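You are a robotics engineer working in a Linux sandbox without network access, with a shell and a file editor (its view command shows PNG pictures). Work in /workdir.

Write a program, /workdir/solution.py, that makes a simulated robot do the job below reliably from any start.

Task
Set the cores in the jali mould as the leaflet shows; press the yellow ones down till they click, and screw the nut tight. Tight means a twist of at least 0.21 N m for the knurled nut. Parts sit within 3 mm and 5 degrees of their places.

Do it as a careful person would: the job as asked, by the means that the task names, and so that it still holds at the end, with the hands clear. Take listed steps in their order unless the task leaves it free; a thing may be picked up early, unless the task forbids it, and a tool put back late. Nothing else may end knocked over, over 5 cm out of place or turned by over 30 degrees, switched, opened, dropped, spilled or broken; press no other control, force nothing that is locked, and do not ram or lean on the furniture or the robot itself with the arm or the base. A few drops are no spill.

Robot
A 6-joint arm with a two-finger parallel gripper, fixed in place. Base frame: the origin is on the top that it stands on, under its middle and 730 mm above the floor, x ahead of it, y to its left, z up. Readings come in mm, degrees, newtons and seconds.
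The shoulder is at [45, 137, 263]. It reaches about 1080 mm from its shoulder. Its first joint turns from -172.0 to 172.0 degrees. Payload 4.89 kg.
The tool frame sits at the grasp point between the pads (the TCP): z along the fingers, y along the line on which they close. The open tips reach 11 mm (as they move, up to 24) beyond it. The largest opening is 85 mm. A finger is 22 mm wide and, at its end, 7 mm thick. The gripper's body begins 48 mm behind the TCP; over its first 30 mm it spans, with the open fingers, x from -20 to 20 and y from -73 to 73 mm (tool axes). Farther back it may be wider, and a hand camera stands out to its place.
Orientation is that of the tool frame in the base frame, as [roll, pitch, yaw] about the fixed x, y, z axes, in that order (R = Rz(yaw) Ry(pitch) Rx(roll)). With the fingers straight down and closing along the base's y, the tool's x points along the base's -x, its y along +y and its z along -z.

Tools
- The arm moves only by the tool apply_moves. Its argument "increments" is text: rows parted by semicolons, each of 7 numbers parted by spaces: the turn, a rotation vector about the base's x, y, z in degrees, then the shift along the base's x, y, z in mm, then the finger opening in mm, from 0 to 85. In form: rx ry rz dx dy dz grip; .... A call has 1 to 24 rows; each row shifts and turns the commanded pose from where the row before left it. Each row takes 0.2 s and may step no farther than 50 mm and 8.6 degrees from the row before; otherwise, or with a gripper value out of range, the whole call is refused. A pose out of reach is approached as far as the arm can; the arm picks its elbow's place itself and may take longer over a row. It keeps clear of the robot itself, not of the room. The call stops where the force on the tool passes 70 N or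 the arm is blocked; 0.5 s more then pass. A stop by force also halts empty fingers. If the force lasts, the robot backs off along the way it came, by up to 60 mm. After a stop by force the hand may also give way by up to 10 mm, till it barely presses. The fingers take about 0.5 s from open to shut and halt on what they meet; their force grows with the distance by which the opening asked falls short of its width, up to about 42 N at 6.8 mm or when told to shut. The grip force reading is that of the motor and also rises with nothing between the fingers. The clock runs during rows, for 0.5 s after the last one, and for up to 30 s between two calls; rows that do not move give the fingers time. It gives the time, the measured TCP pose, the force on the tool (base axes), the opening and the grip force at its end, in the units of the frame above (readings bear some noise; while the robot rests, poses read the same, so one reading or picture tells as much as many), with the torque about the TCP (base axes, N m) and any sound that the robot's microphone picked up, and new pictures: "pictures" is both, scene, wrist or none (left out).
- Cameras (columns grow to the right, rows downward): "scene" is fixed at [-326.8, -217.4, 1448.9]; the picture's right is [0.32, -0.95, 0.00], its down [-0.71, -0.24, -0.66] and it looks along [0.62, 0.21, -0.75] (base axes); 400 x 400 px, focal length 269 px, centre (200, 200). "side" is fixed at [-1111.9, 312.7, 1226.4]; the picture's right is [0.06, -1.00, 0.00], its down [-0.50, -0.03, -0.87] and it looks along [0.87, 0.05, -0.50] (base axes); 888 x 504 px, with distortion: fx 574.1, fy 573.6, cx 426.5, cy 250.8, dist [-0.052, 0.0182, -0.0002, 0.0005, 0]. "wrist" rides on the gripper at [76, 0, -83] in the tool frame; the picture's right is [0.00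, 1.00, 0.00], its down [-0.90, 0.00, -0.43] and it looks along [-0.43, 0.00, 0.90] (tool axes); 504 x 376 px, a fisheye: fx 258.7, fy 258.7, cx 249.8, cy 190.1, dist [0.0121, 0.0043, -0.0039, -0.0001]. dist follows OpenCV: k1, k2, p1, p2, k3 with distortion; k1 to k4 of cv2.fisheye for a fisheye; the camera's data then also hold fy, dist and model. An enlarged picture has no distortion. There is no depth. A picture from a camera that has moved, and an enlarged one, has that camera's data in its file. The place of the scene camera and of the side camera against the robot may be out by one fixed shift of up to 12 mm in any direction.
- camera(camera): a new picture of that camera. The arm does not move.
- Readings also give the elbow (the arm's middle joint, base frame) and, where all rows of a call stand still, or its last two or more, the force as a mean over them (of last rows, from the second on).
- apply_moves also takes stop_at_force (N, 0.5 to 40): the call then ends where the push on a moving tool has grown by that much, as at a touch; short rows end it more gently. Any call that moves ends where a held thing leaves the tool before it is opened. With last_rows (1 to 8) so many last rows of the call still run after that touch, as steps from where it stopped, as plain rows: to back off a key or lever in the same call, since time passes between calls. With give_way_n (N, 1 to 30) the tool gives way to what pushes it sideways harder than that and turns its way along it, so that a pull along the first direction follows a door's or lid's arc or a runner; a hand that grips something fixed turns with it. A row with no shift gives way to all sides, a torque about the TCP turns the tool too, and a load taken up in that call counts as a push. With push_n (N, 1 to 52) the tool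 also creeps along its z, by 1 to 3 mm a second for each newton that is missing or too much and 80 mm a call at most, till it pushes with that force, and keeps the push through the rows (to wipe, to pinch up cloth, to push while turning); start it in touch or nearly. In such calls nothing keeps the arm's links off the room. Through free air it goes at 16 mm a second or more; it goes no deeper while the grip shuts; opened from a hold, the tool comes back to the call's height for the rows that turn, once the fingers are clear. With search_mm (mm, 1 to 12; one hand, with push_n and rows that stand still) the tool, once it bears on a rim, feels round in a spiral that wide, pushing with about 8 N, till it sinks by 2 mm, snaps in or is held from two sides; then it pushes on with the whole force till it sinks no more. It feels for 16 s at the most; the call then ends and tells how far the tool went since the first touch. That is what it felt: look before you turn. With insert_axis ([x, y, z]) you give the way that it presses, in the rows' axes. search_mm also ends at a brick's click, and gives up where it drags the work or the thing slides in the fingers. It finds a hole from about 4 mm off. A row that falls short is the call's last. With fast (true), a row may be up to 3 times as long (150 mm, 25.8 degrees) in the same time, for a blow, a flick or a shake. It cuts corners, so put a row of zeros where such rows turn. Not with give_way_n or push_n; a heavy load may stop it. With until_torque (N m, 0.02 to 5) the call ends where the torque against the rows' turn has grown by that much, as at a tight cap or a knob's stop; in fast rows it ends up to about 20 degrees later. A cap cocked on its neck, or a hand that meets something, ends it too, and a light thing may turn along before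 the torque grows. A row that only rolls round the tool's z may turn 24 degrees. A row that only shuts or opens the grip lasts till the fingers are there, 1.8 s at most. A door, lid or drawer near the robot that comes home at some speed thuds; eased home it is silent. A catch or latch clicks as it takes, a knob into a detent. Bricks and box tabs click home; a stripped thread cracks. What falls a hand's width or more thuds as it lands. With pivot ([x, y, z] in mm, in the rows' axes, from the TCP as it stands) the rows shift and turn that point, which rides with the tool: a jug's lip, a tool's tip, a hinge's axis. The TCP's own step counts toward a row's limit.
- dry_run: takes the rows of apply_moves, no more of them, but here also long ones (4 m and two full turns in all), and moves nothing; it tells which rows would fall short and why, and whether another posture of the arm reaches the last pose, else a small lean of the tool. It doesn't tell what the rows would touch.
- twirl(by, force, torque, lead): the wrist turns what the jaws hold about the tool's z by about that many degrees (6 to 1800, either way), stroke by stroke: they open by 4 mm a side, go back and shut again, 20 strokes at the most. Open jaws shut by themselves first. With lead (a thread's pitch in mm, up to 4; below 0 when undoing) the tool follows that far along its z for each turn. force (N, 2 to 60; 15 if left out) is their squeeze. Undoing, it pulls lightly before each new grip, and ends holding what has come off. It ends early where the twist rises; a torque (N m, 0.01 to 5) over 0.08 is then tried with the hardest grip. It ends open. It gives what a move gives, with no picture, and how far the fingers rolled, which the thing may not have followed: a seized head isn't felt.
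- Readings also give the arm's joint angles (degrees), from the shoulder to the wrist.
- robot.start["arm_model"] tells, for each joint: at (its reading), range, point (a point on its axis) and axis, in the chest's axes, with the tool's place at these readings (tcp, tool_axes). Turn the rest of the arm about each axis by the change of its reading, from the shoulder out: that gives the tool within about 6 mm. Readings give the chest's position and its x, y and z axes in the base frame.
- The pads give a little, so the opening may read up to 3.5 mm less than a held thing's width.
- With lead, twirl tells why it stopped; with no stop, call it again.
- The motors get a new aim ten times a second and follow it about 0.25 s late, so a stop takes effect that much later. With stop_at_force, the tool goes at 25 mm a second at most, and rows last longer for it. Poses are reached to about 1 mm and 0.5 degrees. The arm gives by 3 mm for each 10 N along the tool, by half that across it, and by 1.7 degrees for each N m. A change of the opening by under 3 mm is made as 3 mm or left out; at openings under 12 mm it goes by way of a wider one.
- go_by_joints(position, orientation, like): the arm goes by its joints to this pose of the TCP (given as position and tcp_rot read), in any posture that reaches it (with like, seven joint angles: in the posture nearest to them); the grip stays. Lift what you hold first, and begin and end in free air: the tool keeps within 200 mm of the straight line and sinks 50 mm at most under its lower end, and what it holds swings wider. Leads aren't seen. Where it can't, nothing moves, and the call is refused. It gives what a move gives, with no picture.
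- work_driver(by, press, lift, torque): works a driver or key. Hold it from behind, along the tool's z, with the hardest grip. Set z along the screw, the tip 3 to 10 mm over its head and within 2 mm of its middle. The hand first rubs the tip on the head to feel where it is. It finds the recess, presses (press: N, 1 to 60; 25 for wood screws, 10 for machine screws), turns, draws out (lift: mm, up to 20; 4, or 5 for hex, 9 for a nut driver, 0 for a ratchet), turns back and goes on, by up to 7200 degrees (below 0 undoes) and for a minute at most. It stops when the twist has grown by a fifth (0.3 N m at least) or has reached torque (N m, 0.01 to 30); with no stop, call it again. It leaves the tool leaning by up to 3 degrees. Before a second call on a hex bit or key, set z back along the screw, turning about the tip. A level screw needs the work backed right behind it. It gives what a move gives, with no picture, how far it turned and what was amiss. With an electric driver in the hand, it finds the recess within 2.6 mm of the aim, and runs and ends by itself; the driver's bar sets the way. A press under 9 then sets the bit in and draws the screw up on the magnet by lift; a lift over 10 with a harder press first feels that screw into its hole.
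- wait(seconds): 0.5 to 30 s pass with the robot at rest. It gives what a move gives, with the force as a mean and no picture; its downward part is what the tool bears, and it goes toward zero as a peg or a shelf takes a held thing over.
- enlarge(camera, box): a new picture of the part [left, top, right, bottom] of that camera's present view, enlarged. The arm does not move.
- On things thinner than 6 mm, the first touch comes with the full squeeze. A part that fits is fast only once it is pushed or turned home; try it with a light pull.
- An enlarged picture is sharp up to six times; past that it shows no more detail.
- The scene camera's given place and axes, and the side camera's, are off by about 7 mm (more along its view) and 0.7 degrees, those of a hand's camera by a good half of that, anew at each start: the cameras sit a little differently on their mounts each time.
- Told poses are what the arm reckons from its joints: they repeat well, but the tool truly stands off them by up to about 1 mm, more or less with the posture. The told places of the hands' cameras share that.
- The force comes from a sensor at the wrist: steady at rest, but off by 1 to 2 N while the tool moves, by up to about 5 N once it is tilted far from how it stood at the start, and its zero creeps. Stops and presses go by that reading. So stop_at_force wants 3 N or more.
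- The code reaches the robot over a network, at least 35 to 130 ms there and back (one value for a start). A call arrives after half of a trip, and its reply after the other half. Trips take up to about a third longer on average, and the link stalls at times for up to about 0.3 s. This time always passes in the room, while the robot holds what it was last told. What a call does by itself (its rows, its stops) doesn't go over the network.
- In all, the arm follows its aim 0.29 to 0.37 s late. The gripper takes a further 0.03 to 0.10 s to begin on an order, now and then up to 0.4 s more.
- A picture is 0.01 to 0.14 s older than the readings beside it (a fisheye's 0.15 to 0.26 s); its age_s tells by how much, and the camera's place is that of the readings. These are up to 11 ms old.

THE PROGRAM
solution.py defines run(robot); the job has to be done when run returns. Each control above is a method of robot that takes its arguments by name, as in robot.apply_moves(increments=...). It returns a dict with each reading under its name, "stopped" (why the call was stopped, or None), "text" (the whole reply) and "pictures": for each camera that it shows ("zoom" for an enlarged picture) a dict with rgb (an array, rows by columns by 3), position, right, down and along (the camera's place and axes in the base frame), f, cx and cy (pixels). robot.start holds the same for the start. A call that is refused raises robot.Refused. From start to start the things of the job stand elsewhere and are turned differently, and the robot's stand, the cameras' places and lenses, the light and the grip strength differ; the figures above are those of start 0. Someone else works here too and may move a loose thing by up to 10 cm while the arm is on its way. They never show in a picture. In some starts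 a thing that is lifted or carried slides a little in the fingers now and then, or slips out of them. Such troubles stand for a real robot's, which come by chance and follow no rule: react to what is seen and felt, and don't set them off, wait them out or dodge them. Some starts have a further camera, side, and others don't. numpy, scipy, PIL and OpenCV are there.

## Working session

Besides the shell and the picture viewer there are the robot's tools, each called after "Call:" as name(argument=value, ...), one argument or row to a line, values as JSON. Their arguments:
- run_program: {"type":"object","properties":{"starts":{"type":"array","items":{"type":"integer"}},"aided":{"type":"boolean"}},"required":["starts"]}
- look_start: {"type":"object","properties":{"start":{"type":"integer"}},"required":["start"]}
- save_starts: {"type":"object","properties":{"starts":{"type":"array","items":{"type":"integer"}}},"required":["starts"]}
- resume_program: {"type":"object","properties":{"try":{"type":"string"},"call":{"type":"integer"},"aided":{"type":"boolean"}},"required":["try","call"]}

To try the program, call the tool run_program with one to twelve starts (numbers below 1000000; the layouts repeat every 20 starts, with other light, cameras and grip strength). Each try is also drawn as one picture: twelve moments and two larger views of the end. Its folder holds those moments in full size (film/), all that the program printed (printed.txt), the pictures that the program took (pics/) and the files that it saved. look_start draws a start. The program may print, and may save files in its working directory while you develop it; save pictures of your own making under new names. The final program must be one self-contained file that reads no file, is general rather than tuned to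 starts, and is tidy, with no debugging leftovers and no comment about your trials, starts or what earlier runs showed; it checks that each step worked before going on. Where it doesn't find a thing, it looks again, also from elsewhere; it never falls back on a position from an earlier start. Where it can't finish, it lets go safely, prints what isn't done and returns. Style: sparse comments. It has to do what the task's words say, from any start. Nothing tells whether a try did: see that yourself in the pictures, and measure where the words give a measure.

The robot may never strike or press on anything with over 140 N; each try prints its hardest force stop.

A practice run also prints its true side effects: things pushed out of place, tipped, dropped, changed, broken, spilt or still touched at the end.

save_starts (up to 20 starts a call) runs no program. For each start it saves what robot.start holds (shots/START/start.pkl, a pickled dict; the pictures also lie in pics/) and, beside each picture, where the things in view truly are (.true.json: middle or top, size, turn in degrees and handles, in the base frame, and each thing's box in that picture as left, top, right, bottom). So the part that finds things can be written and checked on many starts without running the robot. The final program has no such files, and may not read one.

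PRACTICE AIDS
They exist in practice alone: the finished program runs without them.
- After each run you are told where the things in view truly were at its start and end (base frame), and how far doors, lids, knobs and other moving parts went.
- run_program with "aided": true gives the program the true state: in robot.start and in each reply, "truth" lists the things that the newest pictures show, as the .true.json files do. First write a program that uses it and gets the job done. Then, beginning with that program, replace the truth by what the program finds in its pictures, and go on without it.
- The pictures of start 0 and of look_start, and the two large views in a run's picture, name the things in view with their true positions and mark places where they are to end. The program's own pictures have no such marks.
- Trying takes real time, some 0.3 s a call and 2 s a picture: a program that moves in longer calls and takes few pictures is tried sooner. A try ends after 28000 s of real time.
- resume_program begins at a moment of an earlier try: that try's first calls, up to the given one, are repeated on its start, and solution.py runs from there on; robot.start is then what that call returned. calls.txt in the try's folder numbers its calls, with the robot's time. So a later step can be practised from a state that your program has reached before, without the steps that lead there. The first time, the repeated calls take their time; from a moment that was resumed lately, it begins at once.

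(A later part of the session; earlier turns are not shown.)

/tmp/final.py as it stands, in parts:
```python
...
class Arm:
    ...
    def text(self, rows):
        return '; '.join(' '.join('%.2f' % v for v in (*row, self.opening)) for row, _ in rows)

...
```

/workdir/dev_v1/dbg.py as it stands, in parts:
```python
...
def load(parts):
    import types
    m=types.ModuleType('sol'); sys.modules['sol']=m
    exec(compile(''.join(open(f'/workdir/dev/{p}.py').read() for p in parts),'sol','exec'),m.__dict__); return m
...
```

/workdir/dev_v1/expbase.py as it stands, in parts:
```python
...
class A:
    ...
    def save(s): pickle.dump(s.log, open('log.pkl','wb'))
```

Call:
run_program(
  starts=[85,86,87,88,89,90,91,92,93,94],
)

```text
start 85: the program ran to its end; ended at 984 s after 570 calls; force stops 0; side effects: none; picture: runs/044_start85/film.png
truly, at the start (base frame, mm): petal core middle [364.0, -113.0, 29.0], turned -175.0 degrees; petal core middle [714.0, -261.0, 29.0], turned -128.0 degrees; petal core middle [754.0, -383.0, 29.0], turned 10.0 degrees; petal core middle [764.0, -491.0, 29.0], turned 56.0 degrees; fan core middle [267.0, -385.0, 29.0], turned -53.0 degrees; fan core middle [233.0, -313.0, 29.0], turned -179.0 degrees; fan core middle [134.0, -367.0, 29.0], turned -81.0 degrees; fan core middle [291.0, -479.0, 29.0], turned 48.0 degrees; centre core middle [279.0, -220.0, 26.0], turned -83.0 degrees; small round core middle [757.0, -143.0, 12.0], turned 107.0 degrees; small round core middle [910.0, -219.0, 12.0], turned 141.0 degrees; knurled nut middle [214.0, -575.0, 8.0], turned 103.0 degrees; leaflet middle [474.0, -666.0, 133.0], turned -178.0 degrees; jali mould middle [500.0, -340.0, 37.0], turned 180.0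 degrees
truly, at the end (base frame, mm): petal core middle [436.0, -276.0, 33.0], turned 135.0 degrees; petal core middle [563.0, -276.0, 33.0], turned -135.0 degrees; petal core middle [563.0, -403.0, 33.0], turned -45.0 degrees; petal core middle [436.0, -403.0, 33.0], turned 45.0 degrees; fan core middle [407.0, -340.0, 33.0], turned -89.0 degrees; fan core middle [500.0, -247.0, 33.0], turned -180.0 degrees; fan core middle [499.0, -433.0, 33.0], turned 0.0 degrees; fan core middle [593.0, -340.0, 33.0], turned 90.0 degrees; centre core middle [500.0, -339.0, 30.0], turned -24.0 degrees; small round core middle [500.0, -286.0, 33.0], turned 90.0 degrees; small round core middle [553.0, -339.0, 33.0], turned 43.0 degrees; small round core middle [447.0, -339.0, 33.0], turned 13.0 degrees; small round core middle [500.0, -392.0, 33.0], turned -34.0 degrees; knurled nut middle [500.0, -339.0, 64.0], turned 111.0 degrees; jali mould middle [500.0, -339.0, 37.0], turned -180.0 degrees; leaflet middle [474.0, -666.0, 133.0], turned -178.0 degrees

start 86: the program ran to its end; ended at 1017 s after 599 calls; force stops 0; side effects: none; picture: runs/044_start86/film.png
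truly, at the start (base frame, mm): petal core middle [587.0, -111.0, 29.0], turned 19.0 degrees; petal core middle [727.0, -431.0, 29.0], turned 121.0 degrees; petal core middle [839.0, -262.0, 29.0], turned -98.0 degrees; petal core middle [919.0, -435.0, 29.0], turned 157.0 degrees; fan core middle [295.0, -432.0, 29.0], turned -93.0 degrees; fan core middle [394.0, -126.0, 29.0], turned 154.0 degrees; fan core middle [287.0, -304.0, 29.0], turned 10.0 degrees; centre core middle [259.0, -181.0, 26.0], turned 106.0 degrees; small round core middle [705.0, -298.0, 12.0], turned 35.0 degrees; small round core middle [671.0, -130.0, 12.0], turned 88.0 degrees; small round core middle [586.0, -519.0, 12.0], turned 179.0 degrees; small round core middle [819.0, -119.0, 12.0], turned 8.0 degrees; knurled nut middle [298.0, -110.0, 8.0], turned 30.0 degrees; jali mould middle [500.0, -340.0, 37.0], turned 180.0 degrees; leaflet middle [493.0, -661.0, 133.0], turned 177.0 degrees
truly, at the end (base frame, mm): petal core middle [563.0, -276.0, 33.0], turned 45.0 degrees; petal core middle [564.0, -403.0, 33.0], turned 135.0 degrees; petal core middle [436.0, -403.0, 33.0], turned -135.0 degrees; petal core middle [436.0, -276.0, 33.0], turned 135.0 degrees; fan core middle [500.0, -432.0, 33.0], turned 0.0 degrees; fan core middle [592.0, -339.0, 33.0], turned 90.0 degrees; fan core middle [500.0, -247.0, 33.0], turned -180.0 degrees; fan core middle [407.0, -340.0, 33.0], turned -90.0 degrees; centre core middle [500.0, -339.0, 30.0], turned 118.0 degrees; small round core middle [553.0, -340.0, 33.0], turned 153.0 degrees; small round core middle [500.0, -287.0, 33.0], turned -150.0 degrees; small round core middle [447.0, -340.0, 33.0], turned 35.0 degrees; small round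 core middle [500.0, -393.0, 33.0], turned -73.0 degrees; knurled nut middle [500.0, -340.0, 64.0], turned -9.0 degrees; jali mould middle [500.0, -340.0, 37.0], turned -180.0 degrees; leaflet middle [493.0, -661.0, 133.0], turned 177.0 degrees

start 87: the program ran to its end; ended at 1005 s after 618 calls; force stops 0; side effects: none; picture: runs/044_start87/film.png
truly, at the start (base frame, mm): petal core middle [845.0, -158.0, 29.0], turned -28.0 degrees; petal core middle [945.0, -360.0, 29.0], turned 69.0 degrees; petal core middle [926.0, -484.0, 29.0], turned -167.0 degrees; petal core middle [770.0, -489.0, 29.0], turned 78.0 degrees; fan core middle [429.0, -89.0, 29.0], turned 70.0 degrees; fan core middle [274.0, -497.0, 29.0], turned -69.0 degrees; fan core middle [335.0, -366.0, 29.0], turned 37.0 degrees; fan core middle [363.0, -240.0, 29.0], turned -84.0 degrees; centre core middle [245.0, -312.0, 26.0], turned -41.0 degrees; small round core middle [864.0, -330.0, 12.0], turned 101.0 degrees; small round core middle [944.0, -244.0, 12.0], turned -122.0 degrees; small round core middle [696.0, -95.0, 12.0], turned -34.0 degrees; knurled nut middle [367.0, -510.0, 8.0], turned -130.0 degrees; jali mould middle [550.0, -340.0, 37.0], turned 180.0 degrees
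truly, at the end (base frame, mm): petal core middle [613.0, -404.0, 33.0], turned -45.0 degrees; petal core middle [486.0, -403.0, 33.0], turned 45.0 degrees; petal core middle [487.0, -276.0, 33.0], turned 135.0 degrees; petal core middle [614.0, -276.0, 33.0], turned -135.0 degrees; fan core middle [550.0, -247.0, 33.0], turned -180.0 degrees; fan core middle [642.0, -340.0, 33.0], turned 90.0 degrees; fan core middle [457.0, -340.0, 33.0], turned -90.0 degrees; fan core middle [550.0, -433.0, 33.0], turned 0.0 degrees; centre core middle [550.0, -340.0, 30.0], turned 4.0 degrees; small round core middle [550.0, -393.0, 33.0], turned -131.0 degrees; small round core middle [497.0, -340.0, 33.0], turned 179.0 degrees; small round core middle [550.0, -287.0, 33.0], turned 75.0 degrees; small round core middle [603.0, -340.0, 33.0], turned 10.0 degrees; knurled nut middle [550.0, -340.0, 64.0], turned -131.0 degrees; jali mould middle [550.0, -340.0, 37.0], turned -180.0 degrees; leaflet middle [552.0, -668.0, 133.0], turned 178.0 degrees

start 88: the program ran to its end; ended at 957 s after 551 calls; force stops 0; side effects: none; picture: runs/044_start88/film.png
truly, at the start (base frame, mm): petal core middle [766.0, -119.0, 29.0], turned -106.0 degrees; petal core middle [767.0, -365.0, 29.0], turned -169.0 degrees; petal core middle [959.0, -214.0, 29.0], turned -152.0 degrees; petal core middle [747.0, -526.0, 29.0], turned 91.0 degrees; fan core middle [322.0, -224.0, 29.0], turned 130.0 degrees; fan core middle [458.0, -98.0, 29.0], turned 45.0 degrees; fan core middle [305.0, -389.0, 29.0], turned 161.0 degrees; fan core middle [322.0, -463.0, 29.0], turned -27.0 degrees; centre core middle [142.0, -449.0, 26.0], turned -71.0 degrees; small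 round core middle [874.0, -489.0, 12.0], turned 154.0 degrees; small round core middle [899.0, -413.0, 12.0], turned 125.0 degrees; small round core middle [765.0, -282.0, 12.0], turned -157.0 degrees; small round core middle [856.0, -198.0, 12.0], turned 94.0 degrees; knurled nut middle [354.0, -140.0, 8.0], turned -132.0 degrees
truly, at the end (base frame, mm): petal core middle [613.0, -275.0, 33.0], turned -135.0 degrees; petal core middle [614.0, -403.0, 33.0], turned 135.0 degrees; petal core middle [486.0, -276.0, 33.0], turned 135.0 degrees; petal core middle [486.0, -403.0, 33.0], turned 45.0 degrees; fan core middle [549.0, -247.0, 33.0], turned 180.0 degrees; fan core middle [643.0, -339.0, 33.0], turned 90.0 degrees; fan core middle [456.0, -339.0, 33.0], turned -89.0 degrees; fan core middle [550.0, -432.0, 33.0], turned 0.0 degrees; centre core middle [549.0, -339.0, 30.0], turned -10.0 degrees; small round core middle [549.0, -392.0, 33.0], turned -27.0 degrees; small round core middle [496.0, -339.0, 33.0], turned 30.0 degrees; small round core middle [549.0, -286.0, 33.0], turned 140.0 degrees; small round core middle [602.0, -339.0, 33.0], turned 47.0 degrees; knurled nut middle [549.0, -339.0, 64.0], turned -156.0 degrees; jali mould middle [549.0, -339.0, 37.0], turned -180.0 degrees; leaflet middle [463.0, -664.0, 133.0], turned -179.0 degrees

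start 89: the program ran to its end; ended at 1108 s after 650 calls; force stops 0; side effects: none; picture: runs/044_start89/film.png
truly, at the start (base frame, mm): petal core middle [770.0, -258.0, 29.0], turned 118.0 degrees; petal core middle [684.0, -450.0, 29.0], turned 47.0 degrees; petal core middle [794.0, -630.0, 29.0], turned 13.0 degrees; petal core middle [585.0, -574.0, 29.0], turned -115.0 degrees; fan core middle [334.0, -105.0, 29.0], turned -34.0 degrees; fan core middle [364.0, -9.0, 29.0], turned 17.0 degrees; fan core middle [628.0, -90.0, 29.0], turned 11.0 degrees; fan core middle [587.0, 71.0, 29.0], turned 33.0 degrees; centre core middle [498.0, 0.0, 26.0], turned 138.0 degrees; small round core middle [823.0, -170.0, 12.0], turned -109.0 degrees; small round core middle [666.0, -665.0, 12.0], turned 146.0 degrees; small round core middle [796.0, -386.0, 12.0], turned -62.0 degrees; small round core middle [716.0, -562.0, 12.0], turned 64.0 degrees; knurled nut middle [451.0, 135.0, 8.0], turned -140.0 degrees; leaflet middle [270.0, -512.0, 133.0], turned 135.0 degrees; jali mould middle [502.0, -276.0, 37.0], turned 135.0 degrees
truly, at the end (base frame, mm): petal core middle [592.0, -275.0, 33.0], turned -180.0 degrees; petal core middle [502.0, -365.0, 33.0], turned 90.0 degrees; petal core middle [412.0, -275.0, 33.0], turned 0.0 degrees; petal core middle [502.0, -185.0, 33.0], turned -90.0 degrees; fan core middle [436.0, -209.0, 33.0], turned -135.0 degrees; fan core middle [568.0, -341.0, 33.0], turned 45.0 degrees; fan core middle [567.0, -210.0, 33.0], turned 135.0 degrees; fan core middle [436.0, -341.0, 33.0], turned -45.0 degrees; centre core middle [502.0, -275.0, 30.0], turned 93.0 degrees; small round core middle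 [464.0, -312.0, 33.0], turned 56.0 degrees; small round core middle [464.0, -237.0, 33.0], turned 25.0 degrees; small round core middle [539.0, -312.0, 33.0], turned 25.0 degrees; small round core middle [539.0, -237.0, 33.0], turned -134.0 degrees; knurled nut middle [502.0, -275.0, 64.0], turned 125.0 degrees; jali mould middle [502.0, -275.0, 37.0], turned 135.0 degrees; leaflet middle [270.0, -512.0, 133.0], turned 135.0 degrees

start 90: the program ran to its end; ended at 981 s after 579 calls; force stops 0; side effects: none; picture: runs/044_start90/film.png
truly, at the start (base frame, mm): petal core middle [846.0, -313.0, 29.0], turned -67.0 degrees; petal core middle [628.0, -76.0, 29.0], turned 81.0 degrees; petal core middle [1006.0, -411.0, 29.0], turned 9.0 degrees; petal core middle [832.0, -451.0, 29.0], turned 97.0 degrees; fan core middle [226.0, -220.0, 29.0], turned 109.0 degrees; fan core middle [231.0, -490.0, 29.0], turned -136.0 degrees; fan core middle [334.0, -379.0, 29.0], turned 5.0 degrees; centre core middle [382.0, -292.0, 26.0], turned 12.0 degrees; small round core middle [789.0, -193.0, 12.0], turned -158.0 degrees; small round core middle [894.0, -589.0, 12.0], turned 179.0 degrees; small round core middle [962.0, -165.0, 12.0], turned 160.0 degrees; knurled nut middle [413.0, -201.0, 8.0], turned -119.0 degrees; jali mould middle [600.0, -340.0, 37.0], turned -180.0 degrees; leaflet middle [559.0, -663.0, 133.0], turned 180.0 degrees
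truly, at the end (base frame, mm): petal core middle [664.0, -276.0, 33.0], turned -135.0 degrees; petal core middle [537.0, -276.0, 33.0], turned 135.0 degrees; petal core middle [537.0, -403.0, 33.0], turned 45.0 degrees; petal core middle [664.0, -403.0, 33.0], turned 135.0 degrees; fan core middle [600.0, -247.0, 33.0], turned 180.0 degrees; fan core middle [693.0, -340.0, 33.0], turned 90.0 degrees; fan core middle [600.0, -433.0, 33.0], turned 0.0 degrees; fan core middle [507.0, -340.0, 33.0], turned -90.0 degrees; centre core middle [600.0, -339.0, 30.0], turned 27.0 degrees; small round core middle [653.0, -340.0, 33.0], turned 46.0 degrees; small round core middle [600.0, -393.0, 33.0], turned 83.0 degrees; small round core middle [547.0, -340.0, 33.0], turned 46.0 degrees; small round core middle [600.0, -287.0, 33.0], turned 90.0 degrees; knurled nut middle [600.0, -340.0, 64.0], turned -128.0 degrees; jali mould middle [600.0, -340.0, 37.0], turned 180.0 degrees; leaflet middle [559.0, -663.0, 133.0], turned 180.0 degrees

start 91: the program ran to its end; ended at 1098 s after 640 calls; force stops 0; side effects: none; picture: runs/044_start91/film.png
truly, at the start (base frame, mm): petal core middle [485.0, -587.0, 29.0], turned -159.0 degrees; petal core middle [324.0, -674.0, 29.0], turned -123.0 degrees; petal core middle [101.0, -820.0, 29.0], turned 43.0 degrees; petal core middle [111.0, -650.0, 29.0], turned 162.0 degrees; fan core middle [282.0, -183.0, 29.0], turned 99.0 degrees; fan core middle [335.0, -134.0, 29.0], turned 121.0 degrees; fan core middle [437.0, -173.0, 29.0], turned -77.0 degrees; fan core middle [30.0, -264.0, 29.0], turned 117.0 degrees; centre core middle [491.0, -421.0, 26.0], turned 155.0 degrees; small round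 core middle [344.0, -782.0, 12.0], turned -93.0 degrees; small round core middle [512.0, -689.0, 12.0], turned 136.0 degrees; small round core middle [300.0, -920.0, 12.0], turned -72.0 degrees; knurled nut middle [324.0, -250.0, 8.0], turned 121.0 degrees
truly, at the end (base frame, mm): petal core middle [323.0, -387.0, 33.0], turned -135.0 degrees; petal core middle [196.0, -514.0, 33.0], turned -135.0 degrees; petal core middle [196.0, -387.0, 33.0], turned 135.0 degrees; petal core middle [323.0, -514.0, 33.0], turned 135.0 degrees; fan core middle [353.0, -450.0, 33.0], turned 90.0 degrees; fan core middle [259.0, -543.0, 33.0], turned 0.0 degrees; fan core middle [260.0, -357.0, 33.0], turned -180.0 degrees; fan core middle [166.0, -450.0, 33.0], turned -89.0 degrees; centre core middle [259.0, -450.0, 30.0], turned 110.0 degrees; small round core middle [207.0, -450.0, 33.0], turned -8.0 degrees; small round core middle [260.0, -503.0, 33.0], turned -29.0 degrees; small round core middle [313.0, -450.0, 33.0], turned 16.0 degrees; small round core middle [260.0, -397.0, 33.0], turned -110.0 degrees; knurled nut middle [260.0, -450.0, 64.0], turned 81.0 degrees; jali mould middle [260.0, -450.0, 37.0], turned 90.0 degrees; leaflet middle [-74.0, -557.0, 133.0], turned 91.0 degrees

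start 92: the program ran to its end; ended at 1005 s after 566 calls; force stops 0; side effects: none; picture: runs/044_start92/film.png
truly, at the start (base frame, mm): petal core middle [680.0, 427.0, 29.0], turned -107.0 degrees; petal core middle [753.0, 304.0, 29.0], turned 149.0 degrees; petal core middle [720.0, 571.0, 29.0], turned -26.0 degrees; petal core middle [815.0, 202.0, 29.0], turned 78.0 degrees; fan core middle [276.0, 95.0, 29.0], turned 64.0 degrees; fan core middle [379.0, -16.0, 29.0], turned -76.0 degrees; fan core middle [303.0, -223.0, 29.0], turned 39.0 degrees; fan core middle [505.0, -108.0, 29.0], turned 156.0 degrees; centre core middle [433.0, -230.0, 26.0], turned 92.0 degrees; small round core middle [847.0, 393.0, 12.0], turned -150.0 degrees; small round core middle [523.0, 467.0, 12.0], turned -150.0 degrees; small round core middle [844.0, 509.0, 12.0], turned 61.0 degrees; small round core middle [866.0, 300.0, 12.0], turned -143.0 degrees; knurled nut middle [220.0, -64.0, 8.0], turned 150.0 degrees; jali mould middle [559.0, 148.0, 37.0], turned -135.0 degrees; leaflet middle [811.0, -72.0, 133.0], turned -136.0 degrees
truly, at the end (base frame, mm): petal core middle [468.0, 148.0, 33.0], turned -180.0 degrees; petal core middle [648.0, 148.0, 33.0], turned 180.0 degrees; petal core middle [558.0, 58.0, 33.0], turned -90.0 degrees; petal core middle [558.0, 238.0, 33.0], turned 90.0 degrees; fan core middle [623.0, 215.0, 33.0], turned 135.0 degrees; fan core middle [493.0, 214.0, 33.0], turned -135.0 degrees; fan core middle [624.0, 83.0, 33.0], turned 45.0 degrees; fan core middle [492.0, 83.0, 33.0], turned -45.0 degrees; centre core middle [558.0, 149.0, 30.0], turned 137.0 degrees; small round core middle [595.0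, 111.0, 33.0], turned -75.0 degrees; small round core middle [595.0, 186.0, 33.0], turned 105.0 degrees; small round core middle [520.0, 111.0, 33.0], turned 76.0 degrees; small round core middle [520.0, 186.0, 33.0], turned 137.0 degrees; knurled nut middle [558.0, 148.0, 64.0], turned -180.0 degrees; jali mould middle [558.0, 148.0, 37.0], turned -135.0 degrees; leaflet middle [811.0, -72.0, 133.0], turned -136.0 degrees

start 93: the program ran to its end; ended at 963 s after 556 calls; force stops 0; side effects: none; picture: runs/044_start93/film.png
truly, at the start (base frame, mm): petal core middle [816.0, -262.0, 29.0], turned 82.0 degrees; petal core middle [639.0, -120.0, 29.0], turned -152.0 degrees; petal core middle [821.0, -455.0, 29.0], turned 85.0 degrees; petal core middle [984.0, -436.0, 29.0], turned 79.0 degrees; fan core middle [528.0, -58.0, 29.0], turned -86.0 degrees; fan core middle [321.0, -357.0, 29.0], turned -101.0 degrees; fan core middle [494.0, -521.0, 29.0], turned 170.0 degrees; fan core middle [397.0, -117.0, 29.0], turned -47.0 degrees; centre core middle [203.0, -390.0, 26.0], turned 134.0 degrees; small round core middle [928.0, -155.0, 12.0], turned 139.0 degrees; small round core middle [777.0, -22.0, 12.0], turned -45.0 degrees; small round core middle [965.0, -307.0, 12.0], turned 94.0 degrees; knurled nut middle [263.0, -216.0, 8.0], turned -114.0 degrees; leaflet middle [600.0, -662.0, 133.0], turned 180.0 degrees
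truly, at the end (base frame, mm): petal core middle [664.0, -276.0, 33.0], turned 45.0 degrees; petal core middle [536.0, -276.0, 33.0], turned 134.0 degrees; petal core middle [664.0, -403.0, 33.0], turned 135.0 degrees; petal core middle [537.0, -403.0, 33.0], turned 45.0 degrees; fan core middle [693.0, -340.0, 33.0], turned 90.0 degrees; fan core middle [600.0, -432.0, 33.0], turned -1.0 degrees; fan core middle [507.0, -339.0, 33.0], turned -90.0 degrees; fan core middle [600.0, -247.0, 33.0], turned -179.0 degrees; centre core middle [600.0, -339.0, 30.0], turned 178.0 degrees; small round core middle [600.0, -392.0, 33.0], turned 90.0 degrees; small round core middle [547.0, -339.0, 33.0], turned -2.0 degrees; small round core middle [653.0, -339.0, 33.0], turned 45.0 degrees; small round core middle [600.0, -286.0, 33.0], turned 73.0 degrees; knurled nut middle [600.0, -339.0, 64.0], turned -100.0 degrees; jali mould middle [600.0, -339.0, 37.0], turned -180.0 degrees; leaflet middle [600.0, -662.0, 133.0], turned 180.0 degrees

start 94: the program ran to its end; ended at 957 s after 565 calls; force stops 0; side effects: none; picture: runs/044_start94/film.png
truly, at the start (base frame, mm): petal core middle [928.0, -53.0, 29.0], turned -41.0 degrees; petal core middle [627.0, 66.0, 29.0], turned 91.0 degrees; petal core middle [951.0, -462.0, 29.0], turned -4.0 degrees; petal core middle [763.0, -136.0, 29.0], turned 49.0 degrees; fan core middle [409.0, -41.0, 29.0], turned 10.0 degrees; fan core middle [212.0, -305.0, 29.0], turned 87.0 degrees; fan core middle [300.0, -235.0, 29.0], turned 117.0 degrees; fan core middle [252.0, -431.0, 29.0], turned -21.0 degrees; centre core middle [91.0, -285.0, 26.0], turned -127.0 degrees; small round core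 middle [904.0, -156.0, 12.0], turned -138.0 degrees; small round core middle [855.0, -361.0, 12.0], turned 126.0 degrees; small round core middle [890.0, -240.0, 12.0], turned 163.0 degrees; small round core middle [959.0, -250.0, 12.0], turned -69.0 degrees; knurled nut middle [331.0, -139.0, 8.0], turned -40.0 degrees; leaflet middle [564.0, -537.0, 133.0], turned 177.0 degrees
truly, at the end (base frame, mm): petal core middle [614.0, -304.0, 33.0], turned -45.0 degrees; petal core middle [486.0, -177.0, 33.0], turned 135.0 degrees; petal core middle [486.0, -304.0, 33.0], turned 45.0 degrees; petal core middle [613.0, -176.0, 33.0], turned 45.0 degrees; fan core middle [457.0, -240.0, 33.0], turned -90.0 degrees; fan core middle [550.0, -332.0, 33.0], turned 0.0 degrees; fan core middle [549.0, -147.0, 33.0], turned 180.0 degrees; fan core middle [643.0, -239.0, 33.0], turned 89.0 degrees; centre core middle [550.0, -240.0, 30.0], turned -21.0 degrees; small round core middle [550.0, -293.0, 33.0], turned 77.0 degrees; small round core middle [603.0, -240.0, 33.0], turned 62.0 degrees; small round core middle [550.0, -187.0, 33.0], turned 91.0 degrees; small round core middle [497.0, -240.0, 33.0], turned 32.0 degrees; knurled nut middle [550.0, -240.0, 64.0], turned -67.0 degrees; jali mould middle [550.0, -240.0, 37.0], turned 180.0 degrees; leaflet middle [564.0, -537.0, 133.0], turned 177.0 degrees
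```

```bash
cd /workdir; cmp solution.py dev/final_v3.py && cmp solution.py runs/044_start85/solution.py && echo "same file"; cd runs; cat 044_*/printed.txt | wc -c; python - <<'E'
import glob,json,os
for d in sorted(glob.glob('044_start*')):
    fs=sorted((int(os.path.basename(f).split('_')[0]),f) for f in glob.glob(d+'/pics/*_wrist.json'))
    hi=[(k,[round(x) for x in json.load(open(f))['position']]) for k,f in fs if k>36 and json.load(open(f))['position'][2]>270]
    print(d,len(fs),hi)
E
```

```text
same file
0
044_start85 54 []
044_start86 55 [(183, [776, -213, 350]), (521, [651, -376, 350])]
044_start87 54 [(327, [615, -318, 349]), (473, [763, -270, 297]), (534, [262, -323, 348])]
044_start88 51 [(145, [699, -325, 346])]
044_start89 59 []
044_start90 49 []
044_start91 60 [(38, [208, -526, 461]), (323, [307, -871, 358])]
044_start92 48 []
044_start93 49 []
044_start94 51 []
```

View /workdir/runs/044_start89/film.png

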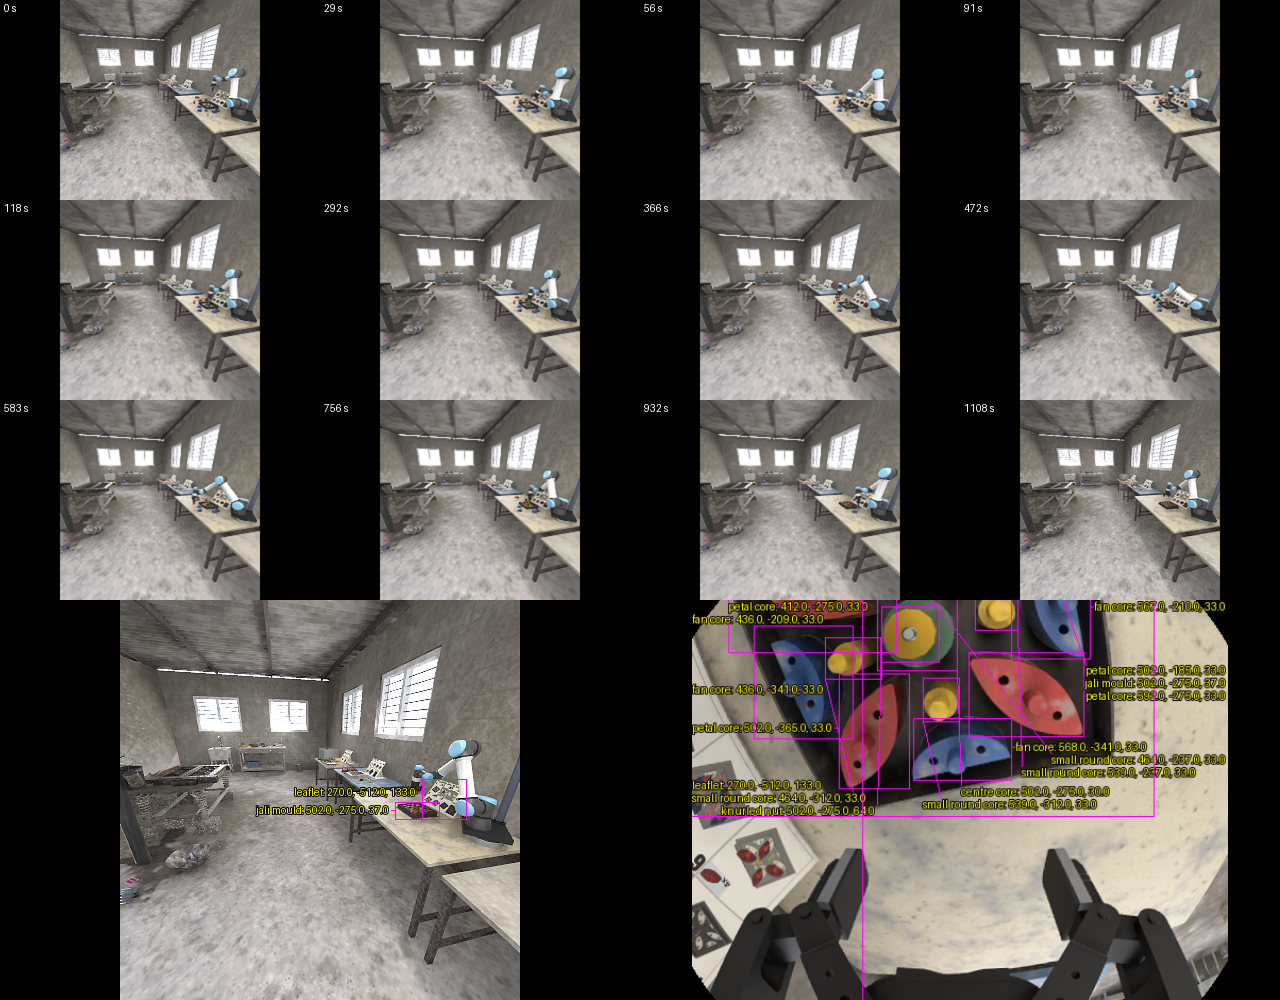

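```bash
cd /workdir/runs; python - <<'E'
import glob,os,json
from PIL import Image, ImageDraw
ev=[(86,183),(86,521),(87,327),(87,473),(87,534),(88,145),(91,323)]
w,h=250,188
S=Image.new('RGB',(6*w,len(ev)*h))
for r,(s,k) in enumerate(ev):
    fs=sorted((int(os.path.basename(f).split('_')[0]),f) for f in glob.glob('044_start%d/pics/*.png'%s))
    i=[n for n,(a,_) in enumerate(fs) if a==k][0]
    for c,(a,f) in enumerate(fs[i-4:i+2]):
        im=Image.open(f).convert('RGB'); sc=min(w/im.size[0],h/im.size[1]); im=im.resize((int(im.size[0]*sc),int(im.size[1]*sc)))
        d=ImageDraw.Draw(im); d.rectangle([0,0,175,11],fill='black'); d.text((1,0),'%d:%d %s'%(s,a,[round(x) for x in json.load(open(f[:-4]+'.json'))['position']]),fill='yellow')
        S.paste(im,(c*w,r*h))
S.save('/tmp/s2.png')
E
```

```text
(no output)
```

View /tmp/s2.png

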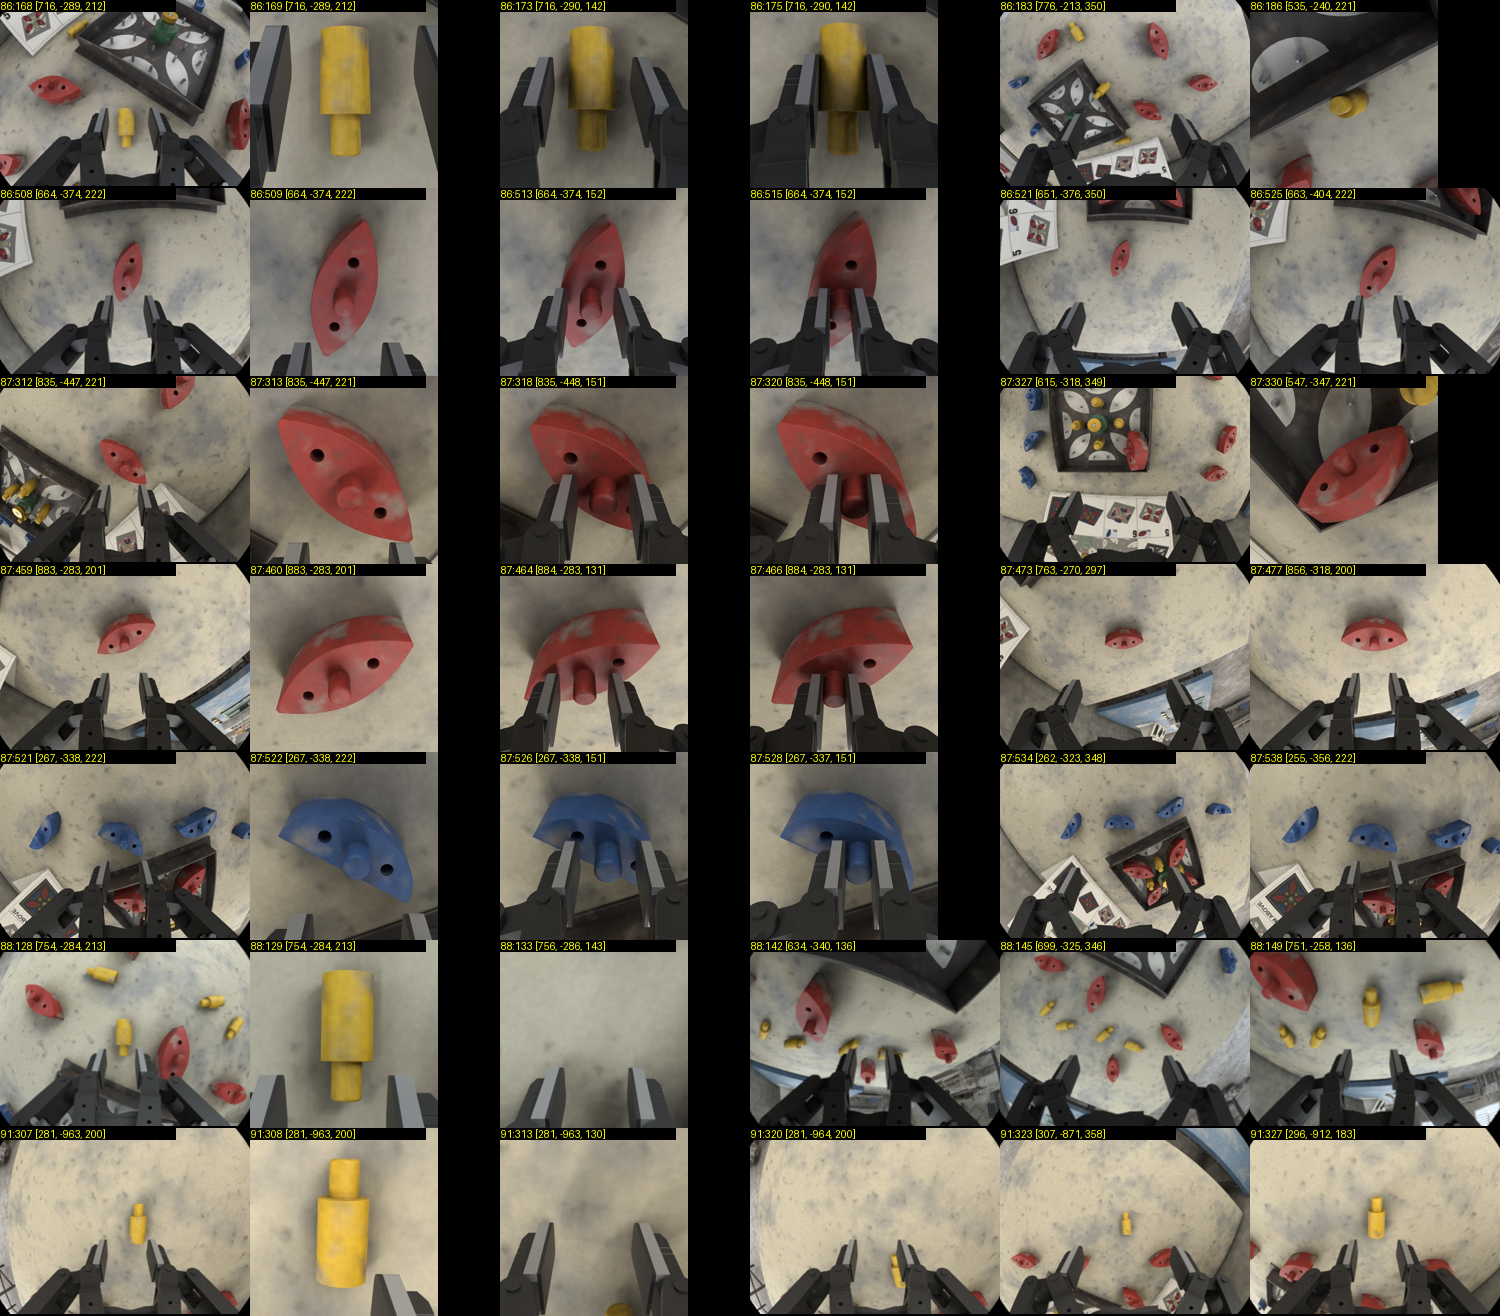

